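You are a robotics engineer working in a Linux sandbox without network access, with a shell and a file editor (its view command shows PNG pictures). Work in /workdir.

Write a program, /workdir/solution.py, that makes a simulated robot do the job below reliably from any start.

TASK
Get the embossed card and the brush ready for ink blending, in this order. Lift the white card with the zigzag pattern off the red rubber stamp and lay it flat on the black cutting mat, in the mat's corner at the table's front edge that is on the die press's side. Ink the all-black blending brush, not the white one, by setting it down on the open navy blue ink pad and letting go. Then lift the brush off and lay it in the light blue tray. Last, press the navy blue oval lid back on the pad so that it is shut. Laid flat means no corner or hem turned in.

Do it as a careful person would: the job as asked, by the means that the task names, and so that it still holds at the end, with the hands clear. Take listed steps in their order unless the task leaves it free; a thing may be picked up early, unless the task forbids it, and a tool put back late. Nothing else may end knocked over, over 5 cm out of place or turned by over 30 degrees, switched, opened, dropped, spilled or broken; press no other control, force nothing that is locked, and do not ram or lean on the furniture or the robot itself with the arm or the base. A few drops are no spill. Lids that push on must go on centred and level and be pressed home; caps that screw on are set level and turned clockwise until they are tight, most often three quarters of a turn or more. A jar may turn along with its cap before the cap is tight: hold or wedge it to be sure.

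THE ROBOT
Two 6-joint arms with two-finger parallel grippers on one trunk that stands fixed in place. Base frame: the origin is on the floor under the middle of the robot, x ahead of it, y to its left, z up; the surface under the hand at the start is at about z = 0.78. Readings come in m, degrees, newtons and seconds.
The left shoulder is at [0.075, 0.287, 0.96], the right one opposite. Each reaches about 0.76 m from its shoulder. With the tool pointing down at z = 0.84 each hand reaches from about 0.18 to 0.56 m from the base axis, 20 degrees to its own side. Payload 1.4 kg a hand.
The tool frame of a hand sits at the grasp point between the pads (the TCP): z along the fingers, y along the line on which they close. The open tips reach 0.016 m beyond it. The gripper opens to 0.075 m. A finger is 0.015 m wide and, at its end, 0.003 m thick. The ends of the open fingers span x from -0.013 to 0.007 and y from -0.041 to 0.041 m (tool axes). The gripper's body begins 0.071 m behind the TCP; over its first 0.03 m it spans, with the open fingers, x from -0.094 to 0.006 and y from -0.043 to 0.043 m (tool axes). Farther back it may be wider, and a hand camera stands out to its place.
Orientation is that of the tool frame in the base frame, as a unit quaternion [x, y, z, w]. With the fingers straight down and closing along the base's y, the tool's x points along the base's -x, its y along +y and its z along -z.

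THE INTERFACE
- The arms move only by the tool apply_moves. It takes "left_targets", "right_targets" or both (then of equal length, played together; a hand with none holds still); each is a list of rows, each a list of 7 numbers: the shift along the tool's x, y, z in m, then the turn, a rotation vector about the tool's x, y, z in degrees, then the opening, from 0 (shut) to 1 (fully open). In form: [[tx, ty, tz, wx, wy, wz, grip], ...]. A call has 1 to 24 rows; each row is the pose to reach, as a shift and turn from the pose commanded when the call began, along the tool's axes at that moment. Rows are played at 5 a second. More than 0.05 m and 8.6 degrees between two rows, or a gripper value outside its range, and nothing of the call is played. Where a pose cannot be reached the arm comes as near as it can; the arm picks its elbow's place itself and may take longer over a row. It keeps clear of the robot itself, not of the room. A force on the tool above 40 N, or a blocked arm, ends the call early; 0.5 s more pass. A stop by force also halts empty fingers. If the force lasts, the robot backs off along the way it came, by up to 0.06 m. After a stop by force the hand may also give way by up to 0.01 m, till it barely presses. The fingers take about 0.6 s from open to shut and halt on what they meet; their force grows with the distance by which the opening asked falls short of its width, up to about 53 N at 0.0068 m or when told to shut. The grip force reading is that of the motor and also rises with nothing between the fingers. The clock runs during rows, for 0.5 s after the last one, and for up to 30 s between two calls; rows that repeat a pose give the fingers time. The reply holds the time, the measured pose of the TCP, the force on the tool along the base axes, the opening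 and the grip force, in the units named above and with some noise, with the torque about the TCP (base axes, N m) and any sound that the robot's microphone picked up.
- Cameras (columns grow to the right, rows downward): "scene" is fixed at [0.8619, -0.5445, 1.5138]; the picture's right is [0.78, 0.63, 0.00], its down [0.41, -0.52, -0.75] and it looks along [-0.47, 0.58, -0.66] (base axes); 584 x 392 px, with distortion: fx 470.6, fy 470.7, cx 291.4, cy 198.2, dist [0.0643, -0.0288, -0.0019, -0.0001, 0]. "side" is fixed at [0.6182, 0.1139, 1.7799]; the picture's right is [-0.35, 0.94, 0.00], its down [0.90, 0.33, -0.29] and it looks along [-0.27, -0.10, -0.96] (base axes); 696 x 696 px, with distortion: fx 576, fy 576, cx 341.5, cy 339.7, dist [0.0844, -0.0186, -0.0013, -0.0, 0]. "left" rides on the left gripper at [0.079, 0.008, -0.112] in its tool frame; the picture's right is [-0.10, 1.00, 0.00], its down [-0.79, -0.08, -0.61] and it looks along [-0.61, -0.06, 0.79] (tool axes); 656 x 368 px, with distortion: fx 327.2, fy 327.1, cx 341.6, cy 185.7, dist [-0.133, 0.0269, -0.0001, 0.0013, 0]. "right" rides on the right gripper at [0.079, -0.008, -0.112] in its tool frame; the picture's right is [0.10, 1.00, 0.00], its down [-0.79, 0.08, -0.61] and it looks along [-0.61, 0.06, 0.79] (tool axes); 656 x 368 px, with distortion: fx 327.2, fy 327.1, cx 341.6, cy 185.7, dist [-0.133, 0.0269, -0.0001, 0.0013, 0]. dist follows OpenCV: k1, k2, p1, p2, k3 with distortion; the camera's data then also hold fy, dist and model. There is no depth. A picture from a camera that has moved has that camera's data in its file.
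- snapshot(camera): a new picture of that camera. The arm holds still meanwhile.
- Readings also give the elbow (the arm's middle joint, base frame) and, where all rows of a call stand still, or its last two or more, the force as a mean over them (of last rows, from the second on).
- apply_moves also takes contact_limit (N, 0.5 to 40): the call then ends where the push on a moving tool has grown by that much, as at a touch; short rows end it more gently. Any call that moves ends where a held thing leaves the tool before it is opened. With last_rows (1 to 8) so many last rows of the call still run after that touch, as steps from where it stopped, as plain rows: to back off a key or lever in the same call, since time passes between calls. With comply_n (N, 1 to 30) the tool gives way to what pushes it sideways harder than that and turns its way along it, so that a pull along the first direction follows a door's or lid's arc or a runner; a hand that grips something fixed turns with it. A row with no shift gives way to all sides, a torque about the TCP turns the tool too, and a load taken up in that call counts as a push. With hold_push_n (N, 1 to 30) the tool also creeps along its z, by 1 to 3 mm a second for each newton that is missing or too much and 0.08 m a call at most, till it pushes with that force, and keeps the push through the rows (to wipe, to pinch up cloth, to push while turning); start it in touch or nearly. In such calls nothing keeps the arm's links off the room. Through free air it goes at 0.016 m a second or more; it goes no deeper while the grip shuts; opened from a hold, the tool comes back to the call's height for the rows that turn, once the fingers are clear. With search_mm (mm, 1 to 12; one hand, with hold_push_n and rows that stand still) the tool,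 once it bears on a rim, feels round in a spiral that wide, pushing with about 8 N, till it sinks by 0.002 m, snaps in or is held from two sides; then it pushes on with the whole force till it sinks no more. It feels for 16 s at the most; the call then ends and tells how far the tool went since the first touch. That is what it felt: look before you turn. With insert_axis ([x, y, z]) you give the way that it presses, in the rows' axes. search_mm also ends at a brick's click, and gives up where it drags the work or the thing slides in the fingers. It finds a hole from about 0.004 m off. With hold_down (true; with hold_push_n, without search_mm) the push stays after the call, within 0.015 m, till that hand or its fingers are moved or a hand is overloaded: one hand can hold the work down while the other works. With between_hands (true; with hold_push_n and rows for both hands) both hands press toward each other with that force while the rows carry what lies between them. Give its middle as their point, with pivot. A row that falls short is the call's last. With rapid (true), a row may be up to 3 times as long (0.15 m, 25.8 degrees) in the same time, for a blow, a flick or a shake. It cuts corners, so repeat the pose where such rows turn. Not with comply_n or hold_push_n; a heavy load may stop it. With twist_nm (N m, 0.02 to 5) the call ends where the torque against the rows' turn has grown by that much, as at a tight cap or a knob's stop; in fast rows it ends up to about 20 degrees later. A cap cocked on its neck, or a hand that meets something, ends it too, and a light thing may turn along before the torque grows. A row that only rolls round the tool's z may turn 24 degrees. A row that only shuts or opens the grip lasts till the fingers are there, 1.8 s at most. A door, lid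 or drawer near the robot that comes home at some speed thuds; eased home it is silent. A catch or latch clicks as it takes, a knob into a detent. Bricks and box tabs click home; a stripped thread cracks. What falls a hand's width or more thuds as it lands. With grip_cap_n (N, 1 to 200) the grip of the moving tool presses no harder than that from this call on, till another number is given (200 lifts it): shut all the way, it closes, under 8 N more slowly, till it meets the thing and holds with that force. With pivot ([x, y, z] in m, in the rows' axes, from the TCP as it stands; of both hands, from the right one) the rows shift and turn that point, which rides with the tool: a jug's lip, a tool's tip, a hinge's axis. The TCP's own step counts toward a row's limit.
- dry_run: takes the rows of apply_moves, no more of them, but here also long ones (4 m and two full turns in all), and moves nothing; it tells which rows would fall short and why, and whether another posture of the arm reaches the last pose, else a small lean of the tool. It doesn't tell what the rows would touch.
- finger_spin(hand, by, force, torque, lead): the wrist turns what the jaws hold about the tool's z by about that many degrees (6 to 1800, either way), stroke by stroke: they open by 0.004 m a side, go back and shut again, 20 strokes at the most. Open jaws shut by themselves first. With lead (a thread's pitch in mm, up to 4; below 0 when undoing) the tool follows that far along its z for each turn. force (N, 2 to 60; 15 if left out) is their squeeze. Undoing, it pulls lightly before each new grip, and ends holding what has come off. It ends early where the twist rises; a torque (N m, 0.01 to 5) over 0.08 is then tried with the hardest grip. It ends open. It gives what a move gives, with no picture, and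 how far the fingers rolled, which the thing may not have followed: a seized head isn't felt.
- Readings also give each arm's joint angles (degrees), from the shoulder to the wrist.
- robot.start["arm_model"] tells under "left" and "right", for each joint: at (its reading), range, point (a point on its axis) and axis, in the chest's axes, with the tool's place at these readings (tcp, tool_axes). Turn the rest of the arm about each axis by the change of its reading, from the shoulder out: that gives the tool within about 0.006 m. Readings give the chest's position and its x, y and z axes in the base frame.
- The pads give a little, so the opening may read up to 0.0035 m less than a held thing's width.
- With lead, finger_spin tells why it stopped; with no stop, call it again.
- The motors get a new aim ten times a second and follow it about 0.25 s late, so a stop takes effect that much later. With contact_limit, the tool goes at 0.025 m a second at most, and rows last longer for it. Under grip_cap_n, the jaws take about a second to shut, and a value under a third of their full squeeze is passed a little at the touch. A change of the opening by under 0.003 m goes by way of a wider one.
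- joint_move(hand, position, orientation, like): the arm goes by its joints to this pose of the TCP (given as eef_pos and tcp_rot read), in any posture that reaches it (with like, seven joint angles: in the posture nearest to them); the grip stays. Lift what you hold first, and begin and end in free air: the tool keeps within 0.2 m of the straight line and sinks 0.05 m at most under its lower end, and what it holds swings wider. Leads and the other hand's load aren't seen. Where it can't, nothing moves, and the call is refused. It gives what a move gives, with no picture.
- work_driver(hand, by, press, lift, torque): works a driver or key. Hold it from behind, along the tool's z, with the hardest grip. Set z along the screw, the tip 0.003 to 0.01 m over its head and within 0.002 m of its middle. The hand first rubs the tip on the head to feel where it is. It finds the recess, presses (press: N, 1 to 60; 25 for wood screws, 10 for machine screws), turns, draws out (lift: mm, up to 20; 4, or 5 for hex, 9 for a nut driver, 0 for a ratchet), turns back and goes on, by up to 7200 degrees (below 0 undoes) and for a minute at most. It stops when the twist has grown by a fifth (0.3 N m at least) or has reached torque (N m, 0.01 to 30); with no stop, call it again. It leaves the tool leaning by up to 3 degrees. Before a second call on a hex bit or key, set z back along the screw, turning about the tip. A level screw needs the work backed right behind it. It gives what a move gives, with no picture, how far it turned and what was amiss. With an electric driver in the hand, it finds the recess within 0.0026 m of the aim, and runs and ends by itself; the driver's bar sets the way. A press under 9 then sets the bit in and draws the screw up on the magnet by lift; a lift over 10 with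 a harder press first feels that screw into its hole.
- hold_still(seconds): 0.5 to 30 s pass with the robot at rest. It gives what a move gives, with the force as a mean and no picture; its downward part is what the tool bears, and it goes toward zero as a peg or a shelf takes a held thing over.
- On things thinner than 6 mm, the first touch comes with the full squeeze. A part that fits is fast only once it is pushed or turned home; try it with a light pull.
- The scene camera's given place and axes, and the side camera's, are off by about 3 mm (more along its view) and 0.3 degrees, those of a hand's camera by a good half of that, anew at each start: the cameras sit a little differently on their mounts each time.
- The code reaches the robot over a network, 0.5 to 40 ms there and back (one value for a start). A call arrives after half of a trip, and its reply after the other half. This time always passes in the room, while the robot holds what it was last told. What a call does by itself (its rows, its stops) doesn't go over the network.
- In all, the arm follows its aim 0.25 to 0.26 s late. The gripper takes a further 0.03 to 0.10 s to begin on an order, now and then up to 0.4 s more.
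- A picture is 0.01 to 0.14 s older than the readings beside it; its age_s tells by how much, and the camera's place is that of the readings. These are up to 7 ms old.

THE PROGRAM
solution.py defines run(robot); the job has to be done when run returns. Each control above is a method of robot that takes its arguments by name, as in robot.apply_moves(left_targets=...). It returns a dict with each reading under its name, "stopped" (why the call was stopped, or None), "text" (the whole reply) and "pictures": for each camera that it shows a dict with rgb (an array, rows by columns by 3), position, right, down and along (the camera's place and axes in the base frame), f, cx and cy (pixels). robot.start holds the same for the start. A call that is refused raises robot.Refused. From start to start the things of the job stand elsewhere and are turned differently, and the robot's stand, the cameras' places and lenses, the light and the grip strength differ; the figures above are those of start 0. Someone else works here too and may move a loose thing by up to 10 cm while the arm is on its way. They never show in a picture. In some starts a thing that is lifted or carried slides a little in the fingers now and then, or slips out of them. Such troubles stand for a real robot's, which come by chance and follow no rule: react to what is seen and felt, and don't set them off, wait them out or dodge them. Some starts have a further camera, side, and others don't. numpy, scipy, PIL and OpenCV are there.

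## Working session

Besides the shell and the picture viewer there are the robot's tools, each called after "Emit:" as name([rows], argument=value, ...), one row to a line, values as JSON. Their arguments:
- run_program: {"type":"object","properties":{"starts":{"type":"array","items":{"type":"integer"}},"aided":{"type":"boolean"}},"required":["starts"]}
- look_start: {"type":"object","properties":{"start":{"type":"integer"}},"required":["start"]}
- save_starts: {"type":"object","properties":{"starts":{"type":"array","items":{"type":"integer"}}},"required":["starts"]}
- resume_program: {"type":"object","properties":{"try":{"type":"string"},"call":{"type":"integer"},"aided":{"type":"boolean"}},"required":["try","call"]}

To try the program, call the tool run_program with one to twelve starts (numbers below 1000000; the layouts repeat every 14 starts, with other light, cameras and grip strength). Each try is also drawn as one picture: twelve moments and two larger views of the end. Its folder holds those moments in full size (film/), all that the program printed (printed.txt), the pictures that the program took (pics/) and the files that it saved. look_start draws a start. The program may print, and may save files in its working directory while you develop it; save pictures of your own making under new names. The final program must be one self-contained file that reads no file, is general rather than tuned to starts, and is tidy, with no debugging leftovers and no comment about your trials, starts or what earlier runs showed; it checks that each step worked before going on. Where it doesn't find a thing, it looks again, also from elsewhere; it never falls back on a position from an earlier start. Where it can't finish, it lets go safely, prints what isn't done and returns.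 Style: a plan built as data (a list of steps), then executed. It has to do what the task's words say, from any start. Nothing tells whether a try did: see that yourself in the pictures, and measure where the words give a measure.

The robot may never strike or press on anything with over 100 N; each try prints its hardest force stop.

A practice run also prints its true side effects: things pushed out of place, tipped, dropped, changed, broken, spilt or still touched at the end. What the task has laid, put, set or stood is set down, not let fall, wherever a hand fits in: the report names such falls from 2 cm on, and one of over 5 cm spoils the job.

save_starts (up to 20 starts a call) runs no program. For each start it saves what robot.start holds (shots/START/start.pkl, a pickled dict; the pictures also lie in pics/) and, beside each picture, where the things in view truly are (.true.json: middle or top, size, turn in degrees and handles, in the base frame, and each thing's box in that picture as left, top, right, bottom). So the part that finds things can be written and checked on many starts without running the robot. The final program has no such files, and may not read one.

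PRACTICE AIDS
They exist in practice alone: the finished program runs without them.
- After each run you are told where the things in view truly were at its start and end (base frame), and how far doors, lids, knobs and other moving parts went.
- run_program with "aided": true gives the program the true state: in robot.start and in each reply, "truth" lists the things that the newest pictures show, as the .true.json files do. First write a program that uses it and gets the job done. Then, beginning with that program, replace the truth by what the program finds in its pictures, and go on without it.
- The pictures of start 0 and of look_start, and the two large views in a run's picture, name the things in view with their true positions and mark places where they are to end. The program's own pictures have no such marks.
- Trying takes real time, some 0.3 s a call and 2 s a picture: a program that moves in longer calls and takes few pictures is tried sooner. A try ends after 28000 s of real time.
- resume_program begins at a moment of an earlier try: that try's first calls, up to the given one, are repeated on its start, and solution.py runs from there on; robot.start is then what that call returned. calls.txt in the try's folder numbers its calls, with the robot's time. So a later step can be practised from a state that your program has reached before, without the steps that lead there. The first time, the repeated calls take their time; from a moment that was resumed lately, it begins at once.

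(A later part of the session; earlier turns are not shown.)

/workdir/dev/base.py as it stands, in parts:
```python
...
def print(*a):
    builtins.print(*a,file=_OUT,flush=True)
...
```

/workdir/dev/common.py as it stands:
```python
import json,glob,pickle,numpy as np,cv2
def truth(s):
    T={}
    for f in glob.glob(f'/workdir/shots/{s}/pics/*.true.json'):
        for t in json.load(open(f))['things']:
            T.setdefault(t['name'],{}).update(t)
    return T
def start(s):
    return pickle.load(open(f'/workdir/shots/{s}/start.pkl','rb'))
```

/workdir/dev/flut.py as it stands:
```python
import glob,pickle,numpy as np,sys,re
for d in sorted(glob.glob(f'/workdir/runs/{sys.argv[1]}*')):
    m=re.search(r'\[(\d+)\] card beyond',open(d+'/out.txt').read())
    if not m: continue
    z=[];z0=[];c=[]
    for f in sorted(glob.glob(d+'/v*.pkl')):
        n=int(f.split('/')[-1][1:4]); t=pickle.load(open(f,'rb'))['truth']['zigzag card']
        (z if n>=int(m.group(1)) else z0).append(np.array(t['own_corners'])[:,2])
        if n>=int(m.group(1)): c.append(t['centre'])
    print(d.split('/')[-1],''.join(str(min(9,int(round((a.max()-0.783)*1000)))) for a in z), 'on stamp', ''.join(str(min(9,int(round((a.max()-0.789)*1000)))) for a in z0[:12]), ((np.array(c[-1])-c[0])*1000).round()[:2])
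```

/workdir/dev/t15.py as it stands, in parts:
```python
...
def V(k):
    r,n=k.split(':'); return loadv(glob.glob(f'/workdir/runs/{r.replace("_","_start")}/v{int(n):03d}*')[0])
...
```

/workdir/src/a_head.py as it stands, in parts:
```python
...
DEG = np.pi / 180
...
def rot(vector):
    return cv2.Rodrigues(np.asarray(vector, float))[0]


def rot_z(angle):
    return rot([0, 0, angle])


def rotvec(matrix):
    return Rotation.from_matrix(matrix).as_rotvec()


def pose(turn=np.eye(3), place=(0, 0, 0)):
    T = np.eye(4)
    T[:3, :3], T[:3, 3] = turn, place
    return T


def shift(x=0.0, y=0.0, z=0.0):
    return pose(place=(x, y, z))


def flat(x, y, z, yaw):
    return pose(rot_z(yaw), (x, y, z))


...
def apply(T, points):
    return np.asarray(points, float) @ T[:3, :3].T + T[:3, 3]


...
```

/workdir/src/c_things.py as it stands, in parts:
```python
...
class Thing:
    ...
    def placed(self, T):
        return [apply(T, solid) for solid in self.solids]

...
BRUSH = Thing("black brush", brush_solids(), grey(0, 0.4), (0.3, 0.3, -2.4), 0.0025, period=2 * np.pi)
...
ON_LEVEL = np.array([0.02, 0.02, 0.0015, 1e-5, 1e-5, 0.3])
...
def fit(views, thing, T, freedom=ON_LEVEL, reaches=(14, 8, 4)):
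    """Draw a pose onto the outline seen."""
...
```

```bash
cd /workdir; cat src/f_card.py; cat dev/t15.py; cat dev/t22.py; cat dev/rep.sh; cat dev/ed.py; cat dev/vs.py
```

```text
# ---------------------------------------------------------------------------- the card

CARD_MARGIN = 0.03          # from the mat's two edges
SCOOP_OPENING, SCOOP_SLOPE, SCOOP_DEPTH = 0.03, 24 * DEG, 0.013
LOOSE_OPENING = 0.005       # lets the card tilt between the fingers, so that it is not creased
PINCH_TURN = 4.5 * DEG      # how far the closing finger turns a card that it takes off centre
LAYING_SLOPE, LAYING_HEIGHT = 35 * DEG, 0.025
CARD_CORNERS = box(*(np.outer(CARD_SIZE, (-0.5, 0.5))), (0,))


def card_goal(bench):
    inset = (np.array(MAT_SIZE) - CARD_SIZE[::-1]) / 2 - CARD_MARGIN
    return bench.places[MAT] @ flat(-inset[0], bench.press_side * inset[1], MAT_Z - TABLE_Z, np.pi / 2)


def card_arm(bench):
    return min(bench.body.arms, key=lambda arm: arm.distance(card_goal(bench)[:3, 3]))


def on_stamp(bench, points):
    """How far inside the stamp's outline these points lie."""
    return STAMP_SIZE / 2 - np.abs(apply(inverse(bench.places[STAMP]), points)[..., :2]).max(-1)


def sideways(lip, roll, slope, opening, ahead=0.0, z=MAT_Z):
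    """The hand on its side, pointing along the x of `lip`, its lower fingertip there at height z."""
    turn = slanted(yaw_of(lip), slope, roll)
    tip = [0, -np.sign(turn[2, 1]) * (opening / 2 + 0.003), TIP]
    return pose(turn, np.r_[apply(lip, [ahead, 0, 0])[:2], z] - turn @ tip)


@dataclass
class Scoop:
    pull: np.ndarray        # the shift that makes the card overhang the stamp enough
    lip: np.ndarray         # where and which way a finger goes under it, in the card's frame
    roll: float
    goal: np.ndarray        # the card's pose as laid


def plan_scoop(bench, arm):
    card, corner = bench.places[CARD], card_goal(bench)
    toward = np.r_[(corner - card)[:2, 3] / apart(corner, card), 0]
    end, edge = np.where(toward @ card[:3, :2] > 0, 1, -1)
    hand = hand_points(SCOOP_OPENING)
    lips = [(0, flat(end * (CARD_SIZE[0] / 2 - 0.028), edge * CARD_SIZE[1] / 2, 0, -edge * np.pi / 2)),
            (60, flat(end * CARD_SIZE[0] / 2, edge * (CARD_SIZE[1] / 2 - 0.028), 0, (end + 1) * np.pi / 2))]
    options = product(lips, (0, 10, -10, 20, -20, 30, -30), (1, -1), (0, 10, -10, 25, -25, 50, -50, 90))
    for (_, lip), skew, side, askew in sorted(options, key=lambda o: o[0][0] + abs(o[1]) - 20 * o[2] + 1.5 * abs(o[3])):
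        lip, roll = lip @ pose(rot_z(skew * DEG)), side * bench.press_side * np.pi / 2
        under = sideways(card @ lip, roll, SCOOP_SLOPE, SCOOP_OPENING, SCOOP_DEPTH)
        low = apply(under, hand)
        low = low[low[:, 2] < STAMP_Z + 0.003]
        pulls = (by * toward for by in np.arange(0, 0.2, 0.004))
        pull = next((p for p in pulls if on_stamp(bench, low + p).max() < -0.007), None)
        if pull is None or on_stamp(bench, card[:3, 3] + pull) < 0.005:
            continue
        goal = corner @ pose(rot_z(askew * DEG))
        if (goal @ lip)[:2, 0] @ (goal[:2, 3] - arm.shoulder[:2]) < 0:
            goal = goal @ pose(rot_z(np.pi))
        before = sideways(card @ lip, roll, SCOOP_SLOPE, SCOOP_OPENING, -0.015)
        laid = sideways(goal @ lip, roll, LAYING_SLOPE, 0, z=MAT_Z + LAYING_HEIGHT)
        if arm.reaches(shift(*pull) @ under, shift(*pull) @ before, laid, laid @ shift(z=-0.035), margin=DEG):
            TRACE('scoop plan', pull.round(3), skew, side, askew)
            return Scoop(pull, lip, roll, goal)
    return None


def stroke(arm, start, end):
    """Put the fingertips down on the card, draw it along and lift them off."""
    arm.travel(shift(z=0.03) @ start)
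    arm.settle(shift(z=0.012) @ start, 0.0015, tries=3)
    arm.settle(start, 0.0015, tries=3)
    way = difference(end, start)
    count = int(max(np.hypot(*way[:2]) / 0.0125, abs(way[5]) / (6 * DEG))) + 1
    for i in range(1, count + 1):
        arm.settle(shift(z=-0.001) @ between(start, end, i / count), tries=1)
    arm.move(shift(z=0.04) @ end, pace=0.01)


def pull_card(bench, arm, pull):
    """Draw the card along with one fingertip, set down ahead of its middle so that it trails."""
    card = bench.resting(CARD, bench.places[CARD])
    for ahead, slope, margin in product((0.026, 0.042), (40, 33, 27), (4, 0)):
        touch = card[:3, 3] + ahead * pull / np.linalg.norm(pull)
        lip, roll = flat(*touch, arm.heading(touch)), bench.press_side * np.pi / 2
        start = sideways(lip, roll, slope * DEG, 0.02, z=card[2, 3] - 0.001)
        if arm.reaches(start, shift(z=0.03) @ start, shift(*pull) @ start, margin=margin * DEG):
            arm.opening, bench.places[CARD] = 0.02, shift(*pull) @ card
            return stroke(arm, start, shift(*pull) @ start)
    raise StepFailed("the card is out of reach")


def slide_card(bench, arm, goal):
    """Shift and turn the card toward a pose under two fingertips."""
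    card = bench.resting(CARD, bench.places[CARD])
    turn = np.clip(wrap(yaw_of(goal) - yaw_of(card), np.pi), -40 * DEG, 40 * DEG)
    heading = arm.heading((card + goal)[:3, 3] / 2)
    for slope in (85, 75, 65, 57, 50):
        axes = [slanted(heading + part * turn, slope * DEG, 0) for part in (-0.5, 0.5)]
        start, end = (pose(a, T[:3, 3] - [0, 0, 0.001] - a @ [0.005, 0, TIP]) for a, T in zip(axes, (card, goal)))
        if arm.reaches(start, end, shift(z=0.04) @ start, shift(z=0.04) @ end, margin=2 * DEG):
            arm.opening, bench.places[CARD] = 0.045, flat(*goal[:3, 3], yaw_of(card) + turn)
            return stroke(arm, start, end)
    pull_card(bench, arm, np.r_[(goal - card)[:2, 3] * min(1, 0.1 / apart(goal, card)), 0])


def look_at_card(bench, arm):
    bench.find(STAMP)
    bench.measure(bench.inspect(arm, CARD), STAMP)


def scoop_card(bench, arm, scoop):
    """Slip the lower finger under the card's overhang and pinch it."""
    def hand(ahead, height):
        return sideways(bench.places[CARD] @ scoop.lip, scoop.roll, SCOOP_SLOPE, SCOOP_OPENING,
                        ahead, MAT_Z + height)

    arm.opening = SCOOP_OPENING
    arm.travel(hand(-0.015, 0.05))
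    off = bench.measure(arm.look(), CARD)
    if off is not None and off > 0.012:
        raise StepFailed("the card has been moved")
    arm.settle(hand(-0.012, 0.012), 0.0015, tries=3)
    felt = -0.004 - arm.settle(hand(-0.010, -0.004), 0.001, tries=3)[2]     # where the mat really is
    for ahead in np.linspace(-0.006, SCOOP_DEPTH, 4):
        arm.settle(hand(ahead, felt - 0.001), 0.001, tries=2)
    arm.grip(LOOSE_OPENING, grip_cap_n=200)
    arm.settle(sideways(bench.places[CARD] @ scoop.lip, scoop.roll, SCOOP_SLOPE, LOOSE_OPENING,
                        SCOOP_DEPTH + 0.009, STAMP_Z + 0.031), tries=1)
    TRACE('loose', ERR(CARD, bench.places[CARD], arm))
    width = arm.grip(0)
    TRACE('card width', width, ERR(CARD, bench.places[CARD], arm))
    if width < 0.0004:
        arm.release(SCOOP_OPENING)
        raise StepFailed("the fingers closed on nothing")
    arm.taken_at = hand(SCOOP_DEPTH, 0.001), SCOOP_OPENING


def lay_card(bench, arm, scoop):
    """Carry the pinched card low over the mat, set its far edge down, then the near one."""
    start = bench.places[CARD] @ scoop.lip
    end = scoop.goal @ scoop.lip @ pose(rot_z(-PINCH_TURN * np.sign(inverse(scoop.lip)[1, 3])))
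    hang = apply(inverse(scoop.lip), CARD_CORNERS)[:, 0].max() * np.sin(SCOOP_SLOPE)

    def hand(lip, slope=SCOOP_SLOPE, z=STAMP_Z + hang + 0.012):
        return sideways(lip, scoop.roll, slope, 0, SCOOP_DEPTH, z)

    arm.settle(hand(start), 0.004, tries=2)
    TRACE('lifted', ERR(CARD, bench.places[CARD], arm))
    halfway = pose(between(start, end, 0.75)[:3, :3], between(start, end, 0.3)[:3, 3])
    arm.move(hand(halfway), hand(end), pace=0.012)
    bench.places[CARD] = scoop.goal
    TRACE('over', ERR(CARD, scoop.goal, arm))
    arm.settle(hand(end, z=MAT_Z + hang - 0.005), 0.002, tries=2)
    arm.grip(LOOSE_OPENING)
    arm.settle(hand(end, LAYING_SLOPE, MAT_Z + LAYING_HEIGHT), 0.002, tries=3)
    TRACE('down', ERR(CARD, scoop.goal, arm))
    for opening in (0.012, 0.026):
        arm.grip(opening)
        TRACE('open', ERR(CARD, scoop.goal, arm))
    arm.release(0.04)


def move_card(bench):
    """Lift the card off the stamp into the corner. One that is off the stamp is left to be slid."""
    arm = card_arm(bench)
    for _ in range(5):
        look_at_card(bench, arm)
        if on_stamp(bench, bench.places[CARD][:3, 3]) < 0:
            return
        scoop = plan_scoop(bench, arm)
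        if scoop is None:
            way = (card_goal(bench) - bench.places[CARD])[:2, 3]
            pull_card(bench, arm, np.r_[0.03 * way / np.linalg.norm(way), 0])
        elif scoop.pull.any():
            pull_card(bench, arm, scoop.pull * (1 + 0.009 / np.linalg.norm(scoop.pull)))
        else:
            scoop_card(bench, arm, scoop)
            return lay_card(bench, arm, scoop)
    raise StepFailed("the card does not come to overhang the stamp")


def square_card(bench):
    """Check that the card lies flat in the corner, and slide it there if it does not."""
    arm = card_arm(bench)
    for _ in range(6):
        view = bench.inspect(arm, CARD)
        mat, matched, _ = fit([view], MAT, bench.places[MAT], ON_LEVEL * [1, 1, 1, 1, 1, 0.02], (24, 10, 4))
        TRACE('mat', matched, ERR(MAT, mat))
        if matched > 0.5:
            bench.places[MAT] = mat
        goal = card_goal(bench)
        corners = apply(inverse(goal) @ bench.places[CARD], CARD_CORNERS)
        TRACE('card beyond', (np.abs(corners[:, :2]) - CARD_SIZE / 2).max())
        if (np.abs(corners[:, :2]) < CARD_SIZE / 2 + 0.011).all():
            return
        slide_card(bench, arm, goal)
    raise StepFailed("the card does not lie in the corner")


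from vs import *
NAME={BRUSH:'blending brush',PAD:'ink pad',LID:'ink pad lid',TRAY:'powder tray',CARD:'zigzag card'}
def tp(v,th):
    t=v.truth[NAME[th]]
    T=flat(*t['centre'],t['yaw']*DEG)
    if th is BRUSH: T=T@pose(rot([0,-t['tilt']*DEG*(t['tilt']>4),0]))
    return T@shift(z=-t['size'][2]/2+0.001*(th is BRUSH))
def V(k):
    r,n=k.split(':'); return loadv(glob.glob(f'/workdir/runs/{r.replace("_","_start")}/v{int(n):03d}*')[0])
def overlay(v,th,T,zoom=2,size=(300,368)):
    im=cv2.resize(v.rgb,None,fx=zoom,fy=zoom,interpolation=cv2.INTER_CUBIC)
    im=(255*(im/255.)**0.7).astype(np.uint8)
    p,n=outline(v.project,th,T); U=v.project(apply(T,p))
    for u in U: cv2.circle(im,tuple(np.round((u+0.5)*zoom-0.5).astype(int).tolist()),1,(255,0,0),-1)
    for u in edges(v,th,T,4)[2]: cv2.circle(im,tuple(np.round((u+0.5)*zoom-0.5).astype(int).tolist()),1,(0,255,0),-1)
    c=int(np.clip(np.median(U[:,0])-size[0]/2,0,v.rgb.shape[1]-size[0]))
    return im[:,c*zoom:(c+size[0])*zoom]
if __name__=='__main__':
    ims=[];names=[]
    for k in sys.argv[1:]:
        v=V(k); G=tp(v,BRUSH)
        T,m,_=max((fit([v],BRUSH,shift(dx,dy)@G,ON_LEVEL+[0,0,0.002,0,0.02,0],(20,10,4)) for dx in(-0.006,0.006) for dy in (-0.006,0.006)),key=lambda f:f[1])
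        ims.append(overlay(v,BRUSH,T,size=(220,368))); names.append(f'{k} {m:.2f}')
    sheet(ims,4,440,names,H=736)
from t10 import *
import off,sys
off.TRACE=lambda *a:None
rng=np.random.default_rng(int(sys.argv[1])); bad=0;n=0;worst=0
for s in range(14):
    b=Bench(Fake(s)); T=shot(s)['scene'].truth; b.press_side=1
    P={th:true_pose(T,th,frame(s)) for th in (MAT,BRUSH,PAD,LID,TRAY)}
    for k in range(13):
        b.places=dict(P); th=(BRUSH,PAD,LID,TRAY)[k%4]
        if k<12:
            for _ in range(50):
                a=rng.uniform(0,7); r=rng.uniform(.06,.1); N=shift(r*np.cos(a),r*np.sin(a))@P[th]@pose(rot_z(rng.uniform(-.4,.4)))
                if b.crowding(th,N,[o for o in (BRUSH,PAD,LID,TRAY) if o is not th])<0.001 and np.hypot(*N[:2,3])>0.22: b.places[th]=N; break
        t0=time.time(); n+=1; w=b.places[th]
        try:
            a,g,t=choose_grasp(b,BRUSH_HANDLING,brush_on_pad(b)); b.places[BRUSH]=t; st=1
            choose_grasp(b,BRUSH_HANDLING,brush_in_tray(b)); st=2
            choose_grasp(b,LID_HANDLING,lid_on_pad(b))
        except StepFailed as e: bad+=1; print(s,th.name,w[:2,3].round(2),round(yaw_of(w)/DEG),e)
        worst=max(worst,time.time()-t0)
print(bad,n,worst)
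#!/bin/bash
# rep.sh RUN [regex]
for d in /workdir/runs/$1*; do echo == $(basename $d); grep -E "${2:-FAILED|Error|set at|pressed|card beyond|REPLY|grasp}" $d/out.txt | sed -E 's/at \[[^]]*\] -?[0-9]+ ERR/E/g; s/ +/ /g' | cut -c1-${3:-130}; done
def sub(f,a,b):
    f='/workdir/src/'+[x for x in __import__('os').listdir('/workdir/src') if x.startswith(f)][0]
    s=open(f).read(); assert s.count(a)>=1,(f,a); open(f,'w').write(s.replace(a,b))
def block(f,a,z,b):
    """replace from the start of a up to (not including) z"""
    f='/workdir/src/'+[x for x in __import__('os').listdir('/workdir/src') if x.startswith(f)][0]
    s=open(f).read(); i=s.index(a); j=s.index(z,i+1) if z else len(s); open(f,'w').write(s[:i]+b+s[j:])
# vs.py RUN cols width [t] patterns : sheet of saved views, t = overlay truth
from off import *
import os
def toutline(t):
    if 'own_corners' in t: return np.array(t['own_corners'])
    T=flat(*t['centre'][:2],t['foot_top_z'][1],t['yaw']*DEG); a,b=np.array(t['size'][:2])/2
    if 'ink pad' in t['name']:
        k=np.linspace(0,2*np.pi,40); return apply(T,np.c_[a*np.cos(k),b*np.sin(k),0*k])
    if 'brush' in t['name']: T[2,3]=t['centre'][2]+0.003
    return apply(T,[[-a,-b,0],[a,-b,0],[a,b,0],[-a,b,0]])
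def draw(im,v,P,col):
    P=np.concatenate([np.linspace(P[i],P[(i+1)%len(P)],6) for i in range(len(P))])
    if (apply(inverse(v.pose),P)[:,2]>0.02).all(): cv2.polylines(im,[(v.project(P)*16).astype(np.int32)],True,col,1,cv2.LINE_AA,4)
def sheet(ims,cols,W,names=None,H=None):
    H=H or W*368//656; out=[]
    for i,im in enumerate(ims):
        k=min(W/im.shape[1],H/im.shape[0]); im=cv2.resize(im,None,fx=k,fy=k,interpolation=cv2.INTER_AREA if k<1 else cv2.INTER_LINEAR)[:H,:W]; c=np.zeros((H,W,3),np.uint8); c[:im.shape[0],:im.shape[1]]=im
        if names: cv2.putText(c,str(names[i]),(3,H-6),0,0.45,(255,255,0),1)
        out.append(c)
    while len(out)%cols: out.append(out[0]*0)
    cv2.imwrite('/workdir/dev/t.png',np.vstack([np.hstack(out[i:i+cols]) for i in range(0,len(out),cols)])[...,::-1])
if __name__=='__main__':
    run=sorted(glob.glob(f'/workdir/runs/{sys.argv[1]}*'))[0]; pats=sys.argv[4:]; ims=[]; names=[]
    for f in [f for p in pats if p!='t' for f in sorted(glob.glob(f'{run}/v{p}*.pkl'))]:
        v=loadv(f); im=v.rgb.copy()
        if 't' in pats:
            for n in ('ink pad','ink pad lid','blending brush','powder tray','zigzag card'):
                if n in v.truth: draw(im,v,toutline(v.truth[n]),(0,255,0))
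        ims.append(im); names.append(os.path.basename(f)[:-4])
    sheet(ims,int(sys.argv[2]),int(sys.argv[3]),names)
```

```bash
cd /workdir; dev/rep.sh 022 'pressed|FAILED|heard' 170 | head -80; python dev/flut.py 022
```

```text
== 022_start28
[213] REPLY 273.3 ['heard: snap']
[225] pressed E [ 3.4 -4.5 1.7] 0.1 tilt 0/0 E [ 1.7 -5. 2.9] -0.8 tilt 0/0
== 022_start29
[210] REPLY 253.5 ['heard: snap']
[221] pressed E [4.9 6.7 1.1] 0.5 tilt 0/0 E [2.2 6.4 0.3] 0.6 tilt 0/0
== 022_start30
[218] REPLY 291.6 ['heard: snap']
[230] pressed E [ 2. -1.8 0.5] 0.6 tilt 0/0 E [ 1.3 -1. 1. ] 0.6 tilt 0/0
== 022_start31
[219] REPLY 256.6 ['heard: snap']
[232] pressed E [ 4.7 -3. 1.7] 0.1 tilt 0/0 E [ 4.7 -4.7 2.2] 2.1 tilt 0/0
== 022_start32
[228] REPLY 279.4 ['heard: snap']
[241] pressed E [ 0.7 -3.7 2. ] 0.6 tilt 0/0 E [ 0.2 -0.3 1.4] 0.7 tilt 0/0
== 022_start34
[192] REPLY 223.2 ['heard: snap']
[202] pressed E [ 0. 4.6 -1.2] -0.2 tilt 0/0 E [-0.5 4.9 -1.8] 0.9 tilt 0/0
== 022_start35
[209] REPLY 267.8 ['heard: snap']
[221] pressed E [ 0.3 -2.3 1.3] 0.2 tilt 0/0 E [ 0.6 -1.1 1.7] 1.0 tilt 0/0
== 022_start36
[131] REPLY 163.0 ['heard: thud, thud']
[136] FAILED the black brush is not where it was seen before
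[188] FAILED the black brush is not where it was seen before
[192] FAILED no arm can take the black brush to its place
[192] FAILED no arm can take the black brush to its place
[192] FAILED no arm can take the black brush to its place
[192] FAILED no arm can take the black brush to its place
[192] FAILED no arm can take the black brush to its place
[192] FAILED no arm can take the black brush to its place
== 022_start37
[110] FAILED the black brush is not under the hand
[234] REPLY 300.3 ['heard: snap']
[245] pressed E [-3. 1.4 2.3] -0.2 tilt 0/0 E [-3.2 1. 1.5] -0.0 tilt 0/0
== 022_start38
[189] REPLY 228.2 ['heard: snap']
[199] pressed E [-2.4 -2. 2.3] 2.0 tilt 0/0 E [-2.6 -4. -2.4] 0.2 tilt 0/0
== 022_start39
[219] REPLY 267.1 ['heard: snap']
[229] pressed E [3. 1.8 1.5] 0.2 tilt 0/0 E [2.6 3. 1.1] -1.0 tilt 0/0
== 022_start40
[200] REPLY 249.3 ['heard: snap']
[210] pressed E [-0.8 0.1 1.4] 1.4 tilt 0/0 E [-3. -1.9 1.4] 0.1 tilt 0/0
022_start28 0000000000000000000000000000000000000 on stamp 000000000000 [0. 0.]
022_start29 1111111111111111111111111111111111111 on stamp 000000000000 [0. 0.]
022_start30 1111111111111111111111111111111111111 on stamp 000000000000 [0. 0.]
022_start31 0000000000000000000000000000000000000 on stamp 000000000000 [0. 0.]
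022_start32 0000000000000000000000000000000000000 on stamp 000000000000 [0. 0.]
022_start34 0000000000000000000000000000000000000 on stamp 000000000000 [0. 0.]
022_start35 0000000000000000000000000000000000000 on stamp 000000000000 [0. 0.]
022_start36 00000000000000000000000000000000000 on stamp 000000000000 [0. 0.]
022_start37 11111111111111111111111111111111111111111 on stamp 000000000000 [0. 0.]
022_start38 11111111111111111111111111111111 on stamp 000000000000 [0. 0.]
022_start39 0000000000000000000000000000000000000 on stamp 000000000000 [0. 0.]
022_start40 0000000000000000000000000000000000000 on stamp 000000000000 [0. 0.]
```

```bash
cd /workdir/dev; cat off.py t10.py | head -80; python - <<'E'
import pickle,glob
for d in sorted(glob.glob('/workdir/runs/022*')):
    f=sorted(glob.glob(d+'/v*.pkl'))[-1]; t=pickle.load(open(f,'rb'))['truth']
    print(d[-7:], t['ink pad lid']['centre'], t['ink pad']['centre'], t['ink pad lid']['tilt'], t['blending brush']['centre'], t['blending brush']['tilt'])
for f in sorted(glob.glob('/workdir/runs/022_start36/v*.pkl'))[-22:]:
    t=pickle.load(open(f,'rb'))['truth']['blending brush']; print(f[-16:], t)
E
```

```text
import glob,pickle,json,sys,time
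for f in sorted(glob.glob('/workdir/src/[a-y]_*.py')): exec(compile(open(f).read(),f,'exec'))
from common import truth,start
np.set_printoptions(suppress=True,linewidth=200,precision=3)
def TRACE(*a): pass
class Fake:
    def __init__(s,n): s.start=start(n)
def loadv(f):
    d=pickle.load(open(f,'rb')); v=View.__new__(View); v.__dict__.update(d); v.rgb=cv2.imdecode(d['rgb'],1)
    v.free=np.unpackbits(d['free'])[:v.rgb[...,0].size].reshape(v.rgb.shape[:2])>0; return v
from t9 import *
def show(im,v,th,T,col):
    p,n=outline(v,th,T)
    for u in v.project(apply(T,p)): cv2.circle(im,(int(round(u[0])),int(round(u[1]))),0,col,-1)
if __name__=='__main__':
  ims=[];S=[0,4,5,6,8,12,15,16,17]
  for s in S:
    v=shot(s)['scene']; im=v.rgb.copy(); im[~v.free]=im[~v.free]*0.6+(60,0,60)
    for th in {0:[BRUSH],4:[CARD],5:[LID],6:[CARD],8:[BRUSH],12:[BRUSH],15:[BRUSH],16:[BRUSH],17:[MAT,CARD]}[s]:
        T,sc=search([v],th,th.foot); show(im,v,th,T,(255,0,0))
    ims.append(im)
  sheet(ims,3,600,S,H=400)
start28 [0.391, -0.037, 0.792] [0.391, -0.037, 0.787] 0 [0.255, -0.316, 0.796] 0
start29 [0.403, -0.035, 0.792] [0.403, -0.035, 0.787] 0 [0.332, -0.323, 0.796] 0
start30 [0.387, 0.013, 0.792] [0.387, 0.013, 0.787] 0 [0.27, -0.266, 0.796] 0
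start31 [0.384, -0.066, 0.792] [0.384, -0.066, 0.787] 0 [0.287, -0.304, 0.796] 0
start32 [0.379, -0.073, 0.792] [0.379, -0.073, 0.787] 0 [0.3, -0.375, 0.796] 0
start34 [0.371, -0.127, 0.792] [0.371, -0.127, 0.787] 0 [0.297, -0.381, 0.796] 0
start35 [0.381, -0.007, 0.792] [0.381, -0.007, 0.787] 0 [0.301, -0.412, 0.796] 0
start36 [0.31, 0.15, 0.786] [0.457, 0.224, 0.787] 0 [0.351, -0.118, 0.797] 77
start37 [0.368, -0.088, 0.792] [0.368, -0.088, 0.787] 0 [0.309, -0.332, 0.796] 0
start38 [0.383, 0.253, 0.792] [0.383, 0.253, 0.787] 0 [0.506, -0.079, 0.796] 0
start39 [0.376, -0.056, 0.792] [0.376, -0.056, 0.787] 0 [0.344, -0.293, 0.796] 0
start40 [0.356, 0.01, 0.792] [0.356, 0.01, 0.787] 0 [0.268, -0.239, 0.796] 0
36/v117_left.pkl {'name': 'blending brush', 'centre': [0.457, 0.192, 0.809], 'size': [0.153, 0.035, 0.026], 'yaw': 93.0, 'tilt': 8, 'foot_top_z': [0.786, 0.833]}
36/v122_left.pkl {'name': 'blending brush', 'centre': [0.46, 0.192, 0.802], 'size': [0.153, 0.035, 0.026], 'yaw': 93.0, 'tilt': 8, 'foot_top_z': [0.779, 0.825]}
36/v128_left.pkl {'name': 'blending brush', 'centre': [0.46, 0.192, 0.802], 'size': [0.153, 0.035, 0.026], 'yaw': 93.0, 'tilt': 8, 'foot_top_z': [0.777, 0.826]}
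36/v130_left.pkl {'name': 'blending brush', 'centre': [0.46, 0.192, 0.802], 'size': [0.153, 0.035, 0.026], 'yaw': 93.0, 'tilt': 8, 'foot_top_z': [0.777, 0.826]}
36/v132_left.pkl {'name': 'blending brush', 'centre': [0.407, 0.208, 0.793], 'size': [0.153, 0.035, 0.026], 'yaw': 109.0, 'tilt': 77, 'foot_top_z': [0.768, 0.818]}
36/v134_left.pkl {'name': 'blending brush', 'centre': [0.407, 0.208, 0.793], 'size': [0.153, 0.035, 0.026], 'yaw': 109.0, 'tilt': 77, 'foot_top_z': [0.768, 0.818]}
36/v136_left.pkl {'name': 'blending brush', 'centre': [0.407, 0.208, 0.793], 'size': [0.153, 0.035, 0.026], 'yaw': 109.0, 'tilt': 77, 'foot_top_z': [0.768, 0.818]}
36/v139_left.pkl {'name': 'blending brush', 'centre': [0.407, 0.208, 0.793], 'size': [0.153, 0.035, 0.026], 'yaw': 109.0, 'tilt': 77, 'foot_top_z': [0.768, 0.818]}
36/v141_left.pkl {'name': 'blending brush', 'centre': [0.407, 0.208, 0.793], 'size': [0.153, 0.035, 0.026], 'yaw': 109.0, 'tilt': 77, 'foot_top_z': [0.768, 0.818]}
36/v143_left.pkl {'name': 'blending brush', 'centre': [0.407, 0.208, 0.793], 'size': [0.153, 0.035, 0.026], 'yaw': 109.0, 'tilt': 77, 'foot_top_z': [0.768, 0.818]}
36/v145_left.pkl {'name': 'blending brush', 'centre': [0.407, 0.208, 0.793], 'size': [0.153, 0.035, 0.026], 'yaw': 109.0, 'tilt': 77, 'foot_top_z': [0.768, 0.818]}
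36/v147_left.pkl {'name': 'blending brush', 'centre': [0.407, 0.208, 0.793], 'size': [0.153, 0.035, 0.026], 'yaw': 109.0, 'tilt': 77, 'foot_top_z': [0.768, 0.818]}
36/v149_left.pkl {'name': 'blending brush', 'centre': [0.407, 0.208, 0.793], 'size': [0.153, 0.035, 0.026], 'yaw': 109.0, 'tilt': 77, 'foot_top_z': [0.768, 0.818]}
36/v151_left.pkl {'name': 'blending brush', 'centre': [0.407, 0.208, 0.793], 'size': [0.153, 0.035, 0.026], 'yaw': 109.0, 'tilt': 77, 'foot_top_z': [0.768, 0.818]}
36/v156_left.pkl {'name': 'blending brush', 'centre': [0.407, 0.208, 0.793], 'size': [0.153, 0.035, 0.026], 'yaw': 109.0, 'tilt': 77, 'foot_top_z': [0.768, 0.818]}
36/v172_left.pkl {'name': 'blending brush', 'centre': [0.311, -0.039, 0.829], 'size': [0.153, 0.035, 0.026], 'yaw': 32.0, 'tilt': 83, 'foot_top_z': [0.804, 0.853]}
36/v176_left.pkl {'name': 'blending brush', 'centre': [0.35, -0.115, 0.801], 'size': [0.153, 0.035, 0.026], 'yaw': 31.0, 'tilt': 82, 'foot_top_z': [0.777, 0.826]}
36/v179_left.pkl {'name': 'blending brush', 'centre': [0.35, -0.117, 0.797], 'size': [0.153, 0.035, 0.026], 'yaw': 31.0, 'tilt': 83, 'foot_top_z': [0.772, 0.822]}
36/v185_left.pkl {'name': 'blending brush', 'centre': [0.351, -0.118, 0.797], 'size': [0.153, 0.035, 0.026], 'yaw': 31.0, 'tilt': 77, 'foot_top_z': [0.772, 0.822]}
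36/v188_left.pkl {'name': 'blending brush', 'centre': [0.351, -0.118, 0.797], 'size': [0.153, 0.035, 0.026], 'yaw': 31.0, 'tilt': 77, 'foot_top_z': [0.772, 0.822]}
6/v192_scene.pkl {'name': 'blending brush', 'centre': [0.351, -0.118, 0.797], 'size': [0.153, 0.035, 0.026], 'yaw': 31.0, 'tilt': 77, 'foot_top_z': [0.772, 0.822]}
36/v192_side.pkl {'name': 'blending brush', 'centre': [0.351, -0.118, 0.797], 'size': [0.153, 0.035, 0.026], 'yaw': 31.0, 'tilt': 77, 'foot_top_z': [0.772, 0.822]}
```

```bash
cd /workdir; sed -n '/^\[12[0-9]\]/,$p' runs/022_start36/out.txt | grep -v settle | cut -c1-170 | head -70
```

```text
[122] look left [0.4565 0.2014 0.8175]
[122] set at [0.456 0.195 0.79 ] 92 ERR [-4.2  0.7 -0.2] -0.8 tilt 9/8 at [0.455 0.223 0.781] 92 ERR [-2.4  0.1  0.8] -0.8 tilt 0/0
[128] look left [0.4545 0.2045 0.8911]
[128]    fit black brush 0.86 0.98 at [0.457 0.195 0.79 ] 92 ERR [-3.3  1.3 -0.6] -1.0 tilt 8/8
[128]    fit ink pad 0.93 0.63 at [0.454 0.226 0.781] 92 ERR [-3.3  2.9  1. ] -0.6 tilt 0/0
[128] heel [ 0.0017 -0.0019  0.0134]
[128] STEP lay the brush in the tray 156.7
[128] grasp left 0.5 6.0 [ 0.  0. -1.] 1.0
[130] look left [ 0.366  -0.0612  0.892 ]
[130]    fit tray 0.84 0.72 at [ 0.342 -0.106  0.787] 59 ERR [-5.8  0.1  6.5] -0.8 tilt 0/0
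[131] REPLY 163.0 ['heard: thud, thud']
[132] look left [0.4561 0.2028 0.8979]
[132]    fit black brush 0.0 0.95 at [0.457 0.195 0.789] 92 ERR [ 49.7 -14.3   8. ] -17.0 tilt 9/77
[132]    fit black brush 0.51 0.85 at [0.395 0.216 0.779] -71 ERR [-12.3   8.   -1.6] -179.7 tilt 0/77
[134] look left [0.4648 0.2209 0.8913]
[134]    fit black brush 0.07 0.99 at [0.474 0.196 0.789] 105 ERR [ 66.7 -13.5   8.1] -4.4 tilt 9/77
[134]    fit black brush 0.4 0.81 at [0.591 0.176 0.78 ] 61 ERR [183.5 -31.9  -0.5] -47.5 tilt 0/77
[136] look left [0.4277 0.1766 0.8969]
[136]    fit black brush 0.01 0.83 at [0.455 0.196 0.789] 93 ERR [ 48.1 -13.9   8.1] -16.0 tilt 8/77
[136]    fit black brush 0.55 1.0 at [0.397 0.203 0.78 ] 117 ERR [-9.9 -5.1 -1.2] 7.9 tilt 0/77
[136] FAILED the black brush is not where it was seen before
[136] STEP lay the brush in the tray 169.4
[139] look left [0.2588 0.5002 0.9787]
[141] look left [0.3369 0.3259 0.9781]
[143] look left [0.3382 0.3022 0.9801]
[145] look left [0.24   0.0886 0.9799]
[147] look left [0.2569 0.1001 0.9799]
[147]    fit black brush 0.52 1.0 at [0.59  0.447 0.78 ] -177 ERR [183.3 239.2  -0.8] 74.0 tilt 0/77
[147]    fit black brush 0.42 0.93 at [0.521 0.373 0.78 ] -84 ERR [113.8 165.1  -1. ] 166.7 tilt 0/77
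[147]    fit black brush 0.49 0.82 at [ 0.467 -0.125  0.78 ] -118 ERR [  60.1 -332.7   -1.1] 133.3 tilt 0/77
[147]    fit black brush 0.71 0.76 at [0.394 0.204 0.78 ] 117 ERR [-12.8  -4.3  -1.1] 7.7 tilt 0/77
[147]    fit black brush 0.37 1.0 at [ 0.468 -0.123  0.78 ] -111 ERR [  61.1 -331.4   -1.2] 139.8 tilt 0/77
[147] grasp left 0.44 6.0 [ 0.  0. -1.] 1.0
[149] look left [ 0.3585 -0.0622  0.8978]
[149]    fit tray 0.86 0.72 at [ 0.342 -0.106  0.786] 59 ERR [-6.2  0.3  5.8] -0.8 tilt 0/0
[151] look left [0.3791 0.2305 0.8915]
[151]    fit black brush 0.53 1.0 at [0.397 0.206 0.78 ] 116 ERR [-10.1  -2.1  -1. ] 7.2 tilt 0/77
[151]    fit black brush 0.55 0.94 at [0.395 0.211 0.78 ] 115 ERR [-11.8   3.1  -0.9] 5.9 tilt 0/77
[156] look left [0.3894 0.2169 0.8228]
[156]    fit black brush 0.52 0.95 at [0.398 0.205 0.779] 116 ERR [-8.6 -2.8 -1.6] 6.5 tilt 0/77
[156]    fit black brush 0.4 0.9 at [0.398 0.208 0.78 ] 114 ERR [-8.9  0.3 -0.8] 4.9 tilt 0/77
[167] width 0.006
[172] look left [ 0.3101 -0.0292  0.8439]
[172] in hand 0.25 at [ 0.298 -0.032  0.818] 24 ERR [-13.4   6.8   0.7] -7.5 tilt 0/83 change [-1.  -4.2  0.2 -0.1  0.4  8.5]
[172]    fit tray 0.85 0.36 at [ 0.34  -0.114  0.781] 59 ERR [-8.3 -8.   1. ] -0.6 tilt 0/0
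[176] look left [ 0.3485 -0.1069  0.8184]
[176] in hand 0.3 at [ 0.338 -0.108  0.794] 24 ERR [-11.9   6.9   5.2] -7.0 tilt 1/82 change [ 1.8 -4.4 -1.8 -0.2  1.2  8.4]
[176]    fit tray 0.95 0.54 at [ 0.342 -0.107  0.787] 59 ERR [-6.  -0.8  7.5] -0.8 tilt 0/0
[179] look left [ 0.3484 -0.1088  0.8143]
[179] set at [ 0.34  -0.114  0.784] 32 ERR [-10.3   3.   -1. ] 1.4 tilt 0/83 at [ 0.34  -0.114  0.781] 59 ERR [-8.3 -8.   1. ] -0.6 tilt 0/0
[185] look left [ 0.3506 -0.0747  0.8886]
[185]    fit black brush 0.45 1.0 at [ 0.342 -0.116  0.784] 36 ERR [-9.1  2.2 -1.3] 5.0 tilt 0/77
[185]    fit black brush 0.44 1.0 at [ 0.342 -0.116  0.784] 36 ERR [-8.8  2.5 -1.4] 5.2 tilt 0/77
[188] look left [ 0.2913 -0.1142  0.8915]
[188]    fit black brush 0.26 1.0 at [ 0.344 -0.116  0.783] 31 ERR [-6.5  1.6 -2. ] 0.2 tilt 0/77
[188]    fit black brush 0.63 1.0 at [ 0.341 -0.115  0.783] 40 ERR [-10.2   2.7  -2. ] 8.9 tilt 0/77
[188] FAILED the black brush is not where it was seen before
[188] STEP lay the brush in the tray 239.1
[192]    fit black brush 0.51 1.0 at [ 0.169 -0.034  0.78 ] -88 ERR [-182.3   83.6   -5. ] -119.1 tilt 0/77
[192]    fit black brush 0.68 1.0 at [ 0.176 -0.12   0.78 ] 87 ERR [-175.2   -2.5   -5. ] 55.7 tilt 0/77
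[192] FAILED no arm can take the black brush to its place
[192] STEP lay the brush in the tray 246.9
[192] FAILED no arm can take the black brush to its place
[192] STEP lay the brush in the tray 246.9
[192] FAILED no arm can take the black brush to its place
[192] STEP lay the brush in the tray 246.9
[192] FAILED no arm can take the black brush to its place
[192] STEP lay the brush in the tray 246.9
[192] FAILED no arm can take the black brush to its place
[192] STEP lay the brush in the tray 246.9
```

```bash
cd /workdir/dev; cat > t30.py <<'E'
from t15 import *
from dataclasses import replace
def side_pose(side,roll=78,pitch=6):
    R=pose(rot([0,-pitch*DEG,0])@rot([side*roll*DEG,0,0]))
    a,b=apply(R,[[-0.04,0,0.0134],[0.011,0,0.019]])
    R=pose(rot_z(-np.arctan2(*(b-a)[1::-1])*0.3))@R
    n=apply(R,[0.011,0,0.019]); P=np.vstack(BRUSH.placed(R))
    return shift(0.011-n[0],-n[1],-P[:,2].min())@R
if __name__=='__main__':
  ks=[132,134,136,151,156,185,188]
  vs=[V(f'022_36:{k}') for k in ks]
  for side in (1,-1):
    for roll,pitch in ((78,6),(78,3),(70,6),(86,6),(78,9)):
        P=side_pose(side,roll,pitch); S=replace(BRUSH,solids=BRUSH.placed(P)); out=[]
        for v in vs:
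            t=v.truth['blending brush']; G=flat(*t['centre'][:2],t['centre'][2]-0.013,t['yaw']*DEG)
            out.append(max((fit([v],S,shift(dx,dy)@G,ON_LEVEL,(20,10,4)) for dx in(-0.006,0.006) for dy in (-0.006,0.006)),key=lambda f:f[1]))
        print(side,roll,pitch,np.round([o[1] for o in out],2),np.round([o[0][2,3] for o in out],4), apply(P,[[0.011,0,0.019],[0,0,0.012]]).round(4).tolist(), P[:3,3], rotvec(P[:3,:3])/DEG)
E
python t30.py
```

```text
1 78 6 [0.36 0.35 0.44 0.44 0.4  0.34 0.5 ] [0.78  0.78  0.78  0.78  0.781 0.784 0.784] [[0.011, 0.0, 0.0149], [-0.0, 0.0065, 0.0123]] [-0.     0.018  0.01 ] [78.014 -3.783  5.641]
1 78 3 [0.35 0.35 0.41 0.44 0.39 0.3  0.5 ] [0.78  0.78  0.78  0.78  0.78  0.784 0.784] [[0.011, 0.0, 0.0168], [-0.0001, 0.0065, 0.0147]] [-0.     0.018  0.012] [78.022 -1.267  3.592]
1 70 6 [0.35 0.38 0.45 0.37 0.35 0.31 0.5 ] [0.78  0.78  0.78  0.78  0.779 0.784 0.784] [[0.011, 0.0, 0.0166], [0.0001, 0.0062, 0.0131]] [0.    0.018 0.009] [70.02  -4.146  5.22 ]
1 86 6 [0.34 0.3  0.44 0.42 0.34 0.31 0.48] [0.78  0.78  0.78  0.78  0.78  0.784 0.784] [[0.011, 0.0, 0.0139], [-0.0001, 0.0066, 0.0122]] [-0.     0.019  0.011] [86.005 -3.414  6.021]
1 78 9 [0.34 0.31 0.41 0.42 0.37 0.32 0.5 ] [0.78  0.78  0.78  0.78  0.778 0.784 0.785] [[0.011, 0.0, 0.0185], [0.0001, 0.0065, 0.0154]] [0.    0.018 0.013] [77.968 -6.296  7.694]
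-1 78 6 [0.81 0.78 0.82 0.8  0.73 0.74 0.81] [0.78  0.779 0.779 0.779 0.779 0.785 0.784] [[0.011, 0.0, 0.0149], [-0.0, -0.0065, 0.0123]] [-0.    -0.018  0.01 ] [-78.014  -3.783  -5.641]
-1 78 3 [0.84 0.78 0.88 0.82 0.8  0.77 0.81] [0.779 0.779 0.779 0.778 0.777 0.784 0.784] [[0.011, 0.0, 0.0168], [-0.0001, -0.0065, 0.0147]] [-0.    -0.018  0.012] [-78.022  -1.267  -3.592]
-1 70 6 [0.82 0.82 0.82 0.8  0.69 0.73 0.8 ] [0.779 0.781 0.779 0.779 0.779 0.785 0.784] [[0.011, 0.0, 0.0166], [0.0001, -0.0062, 0.0131]] [ 0.    -0.018  0.009] [-70.02   -4.146  -5.22 ]
-1 86 6 [0.79 0.74 0.9  0.87 0.76 0.74 0.81] [0.78  0.779 0.779 0.78  0.78  0.785 0.784] [[0.011, 0.0, 0.0139], [-0.0001, -0.0066, 0.0122]] [-0.    -0.019  0.011] [-86.005  -3.414  -6.021]
-1 78 9 [0.77 0.71 0.75 0.73 0.63 0.73 0.73] [0.78  0.779 0.778 0.78  0.779 0.784 0.784] [[0.011, 0.0, 0.0185], [0.0001, -0.0065, 0.0154]] [ 0.    -0.018  0.013] [-77.968  -6.296  -7.694]
```

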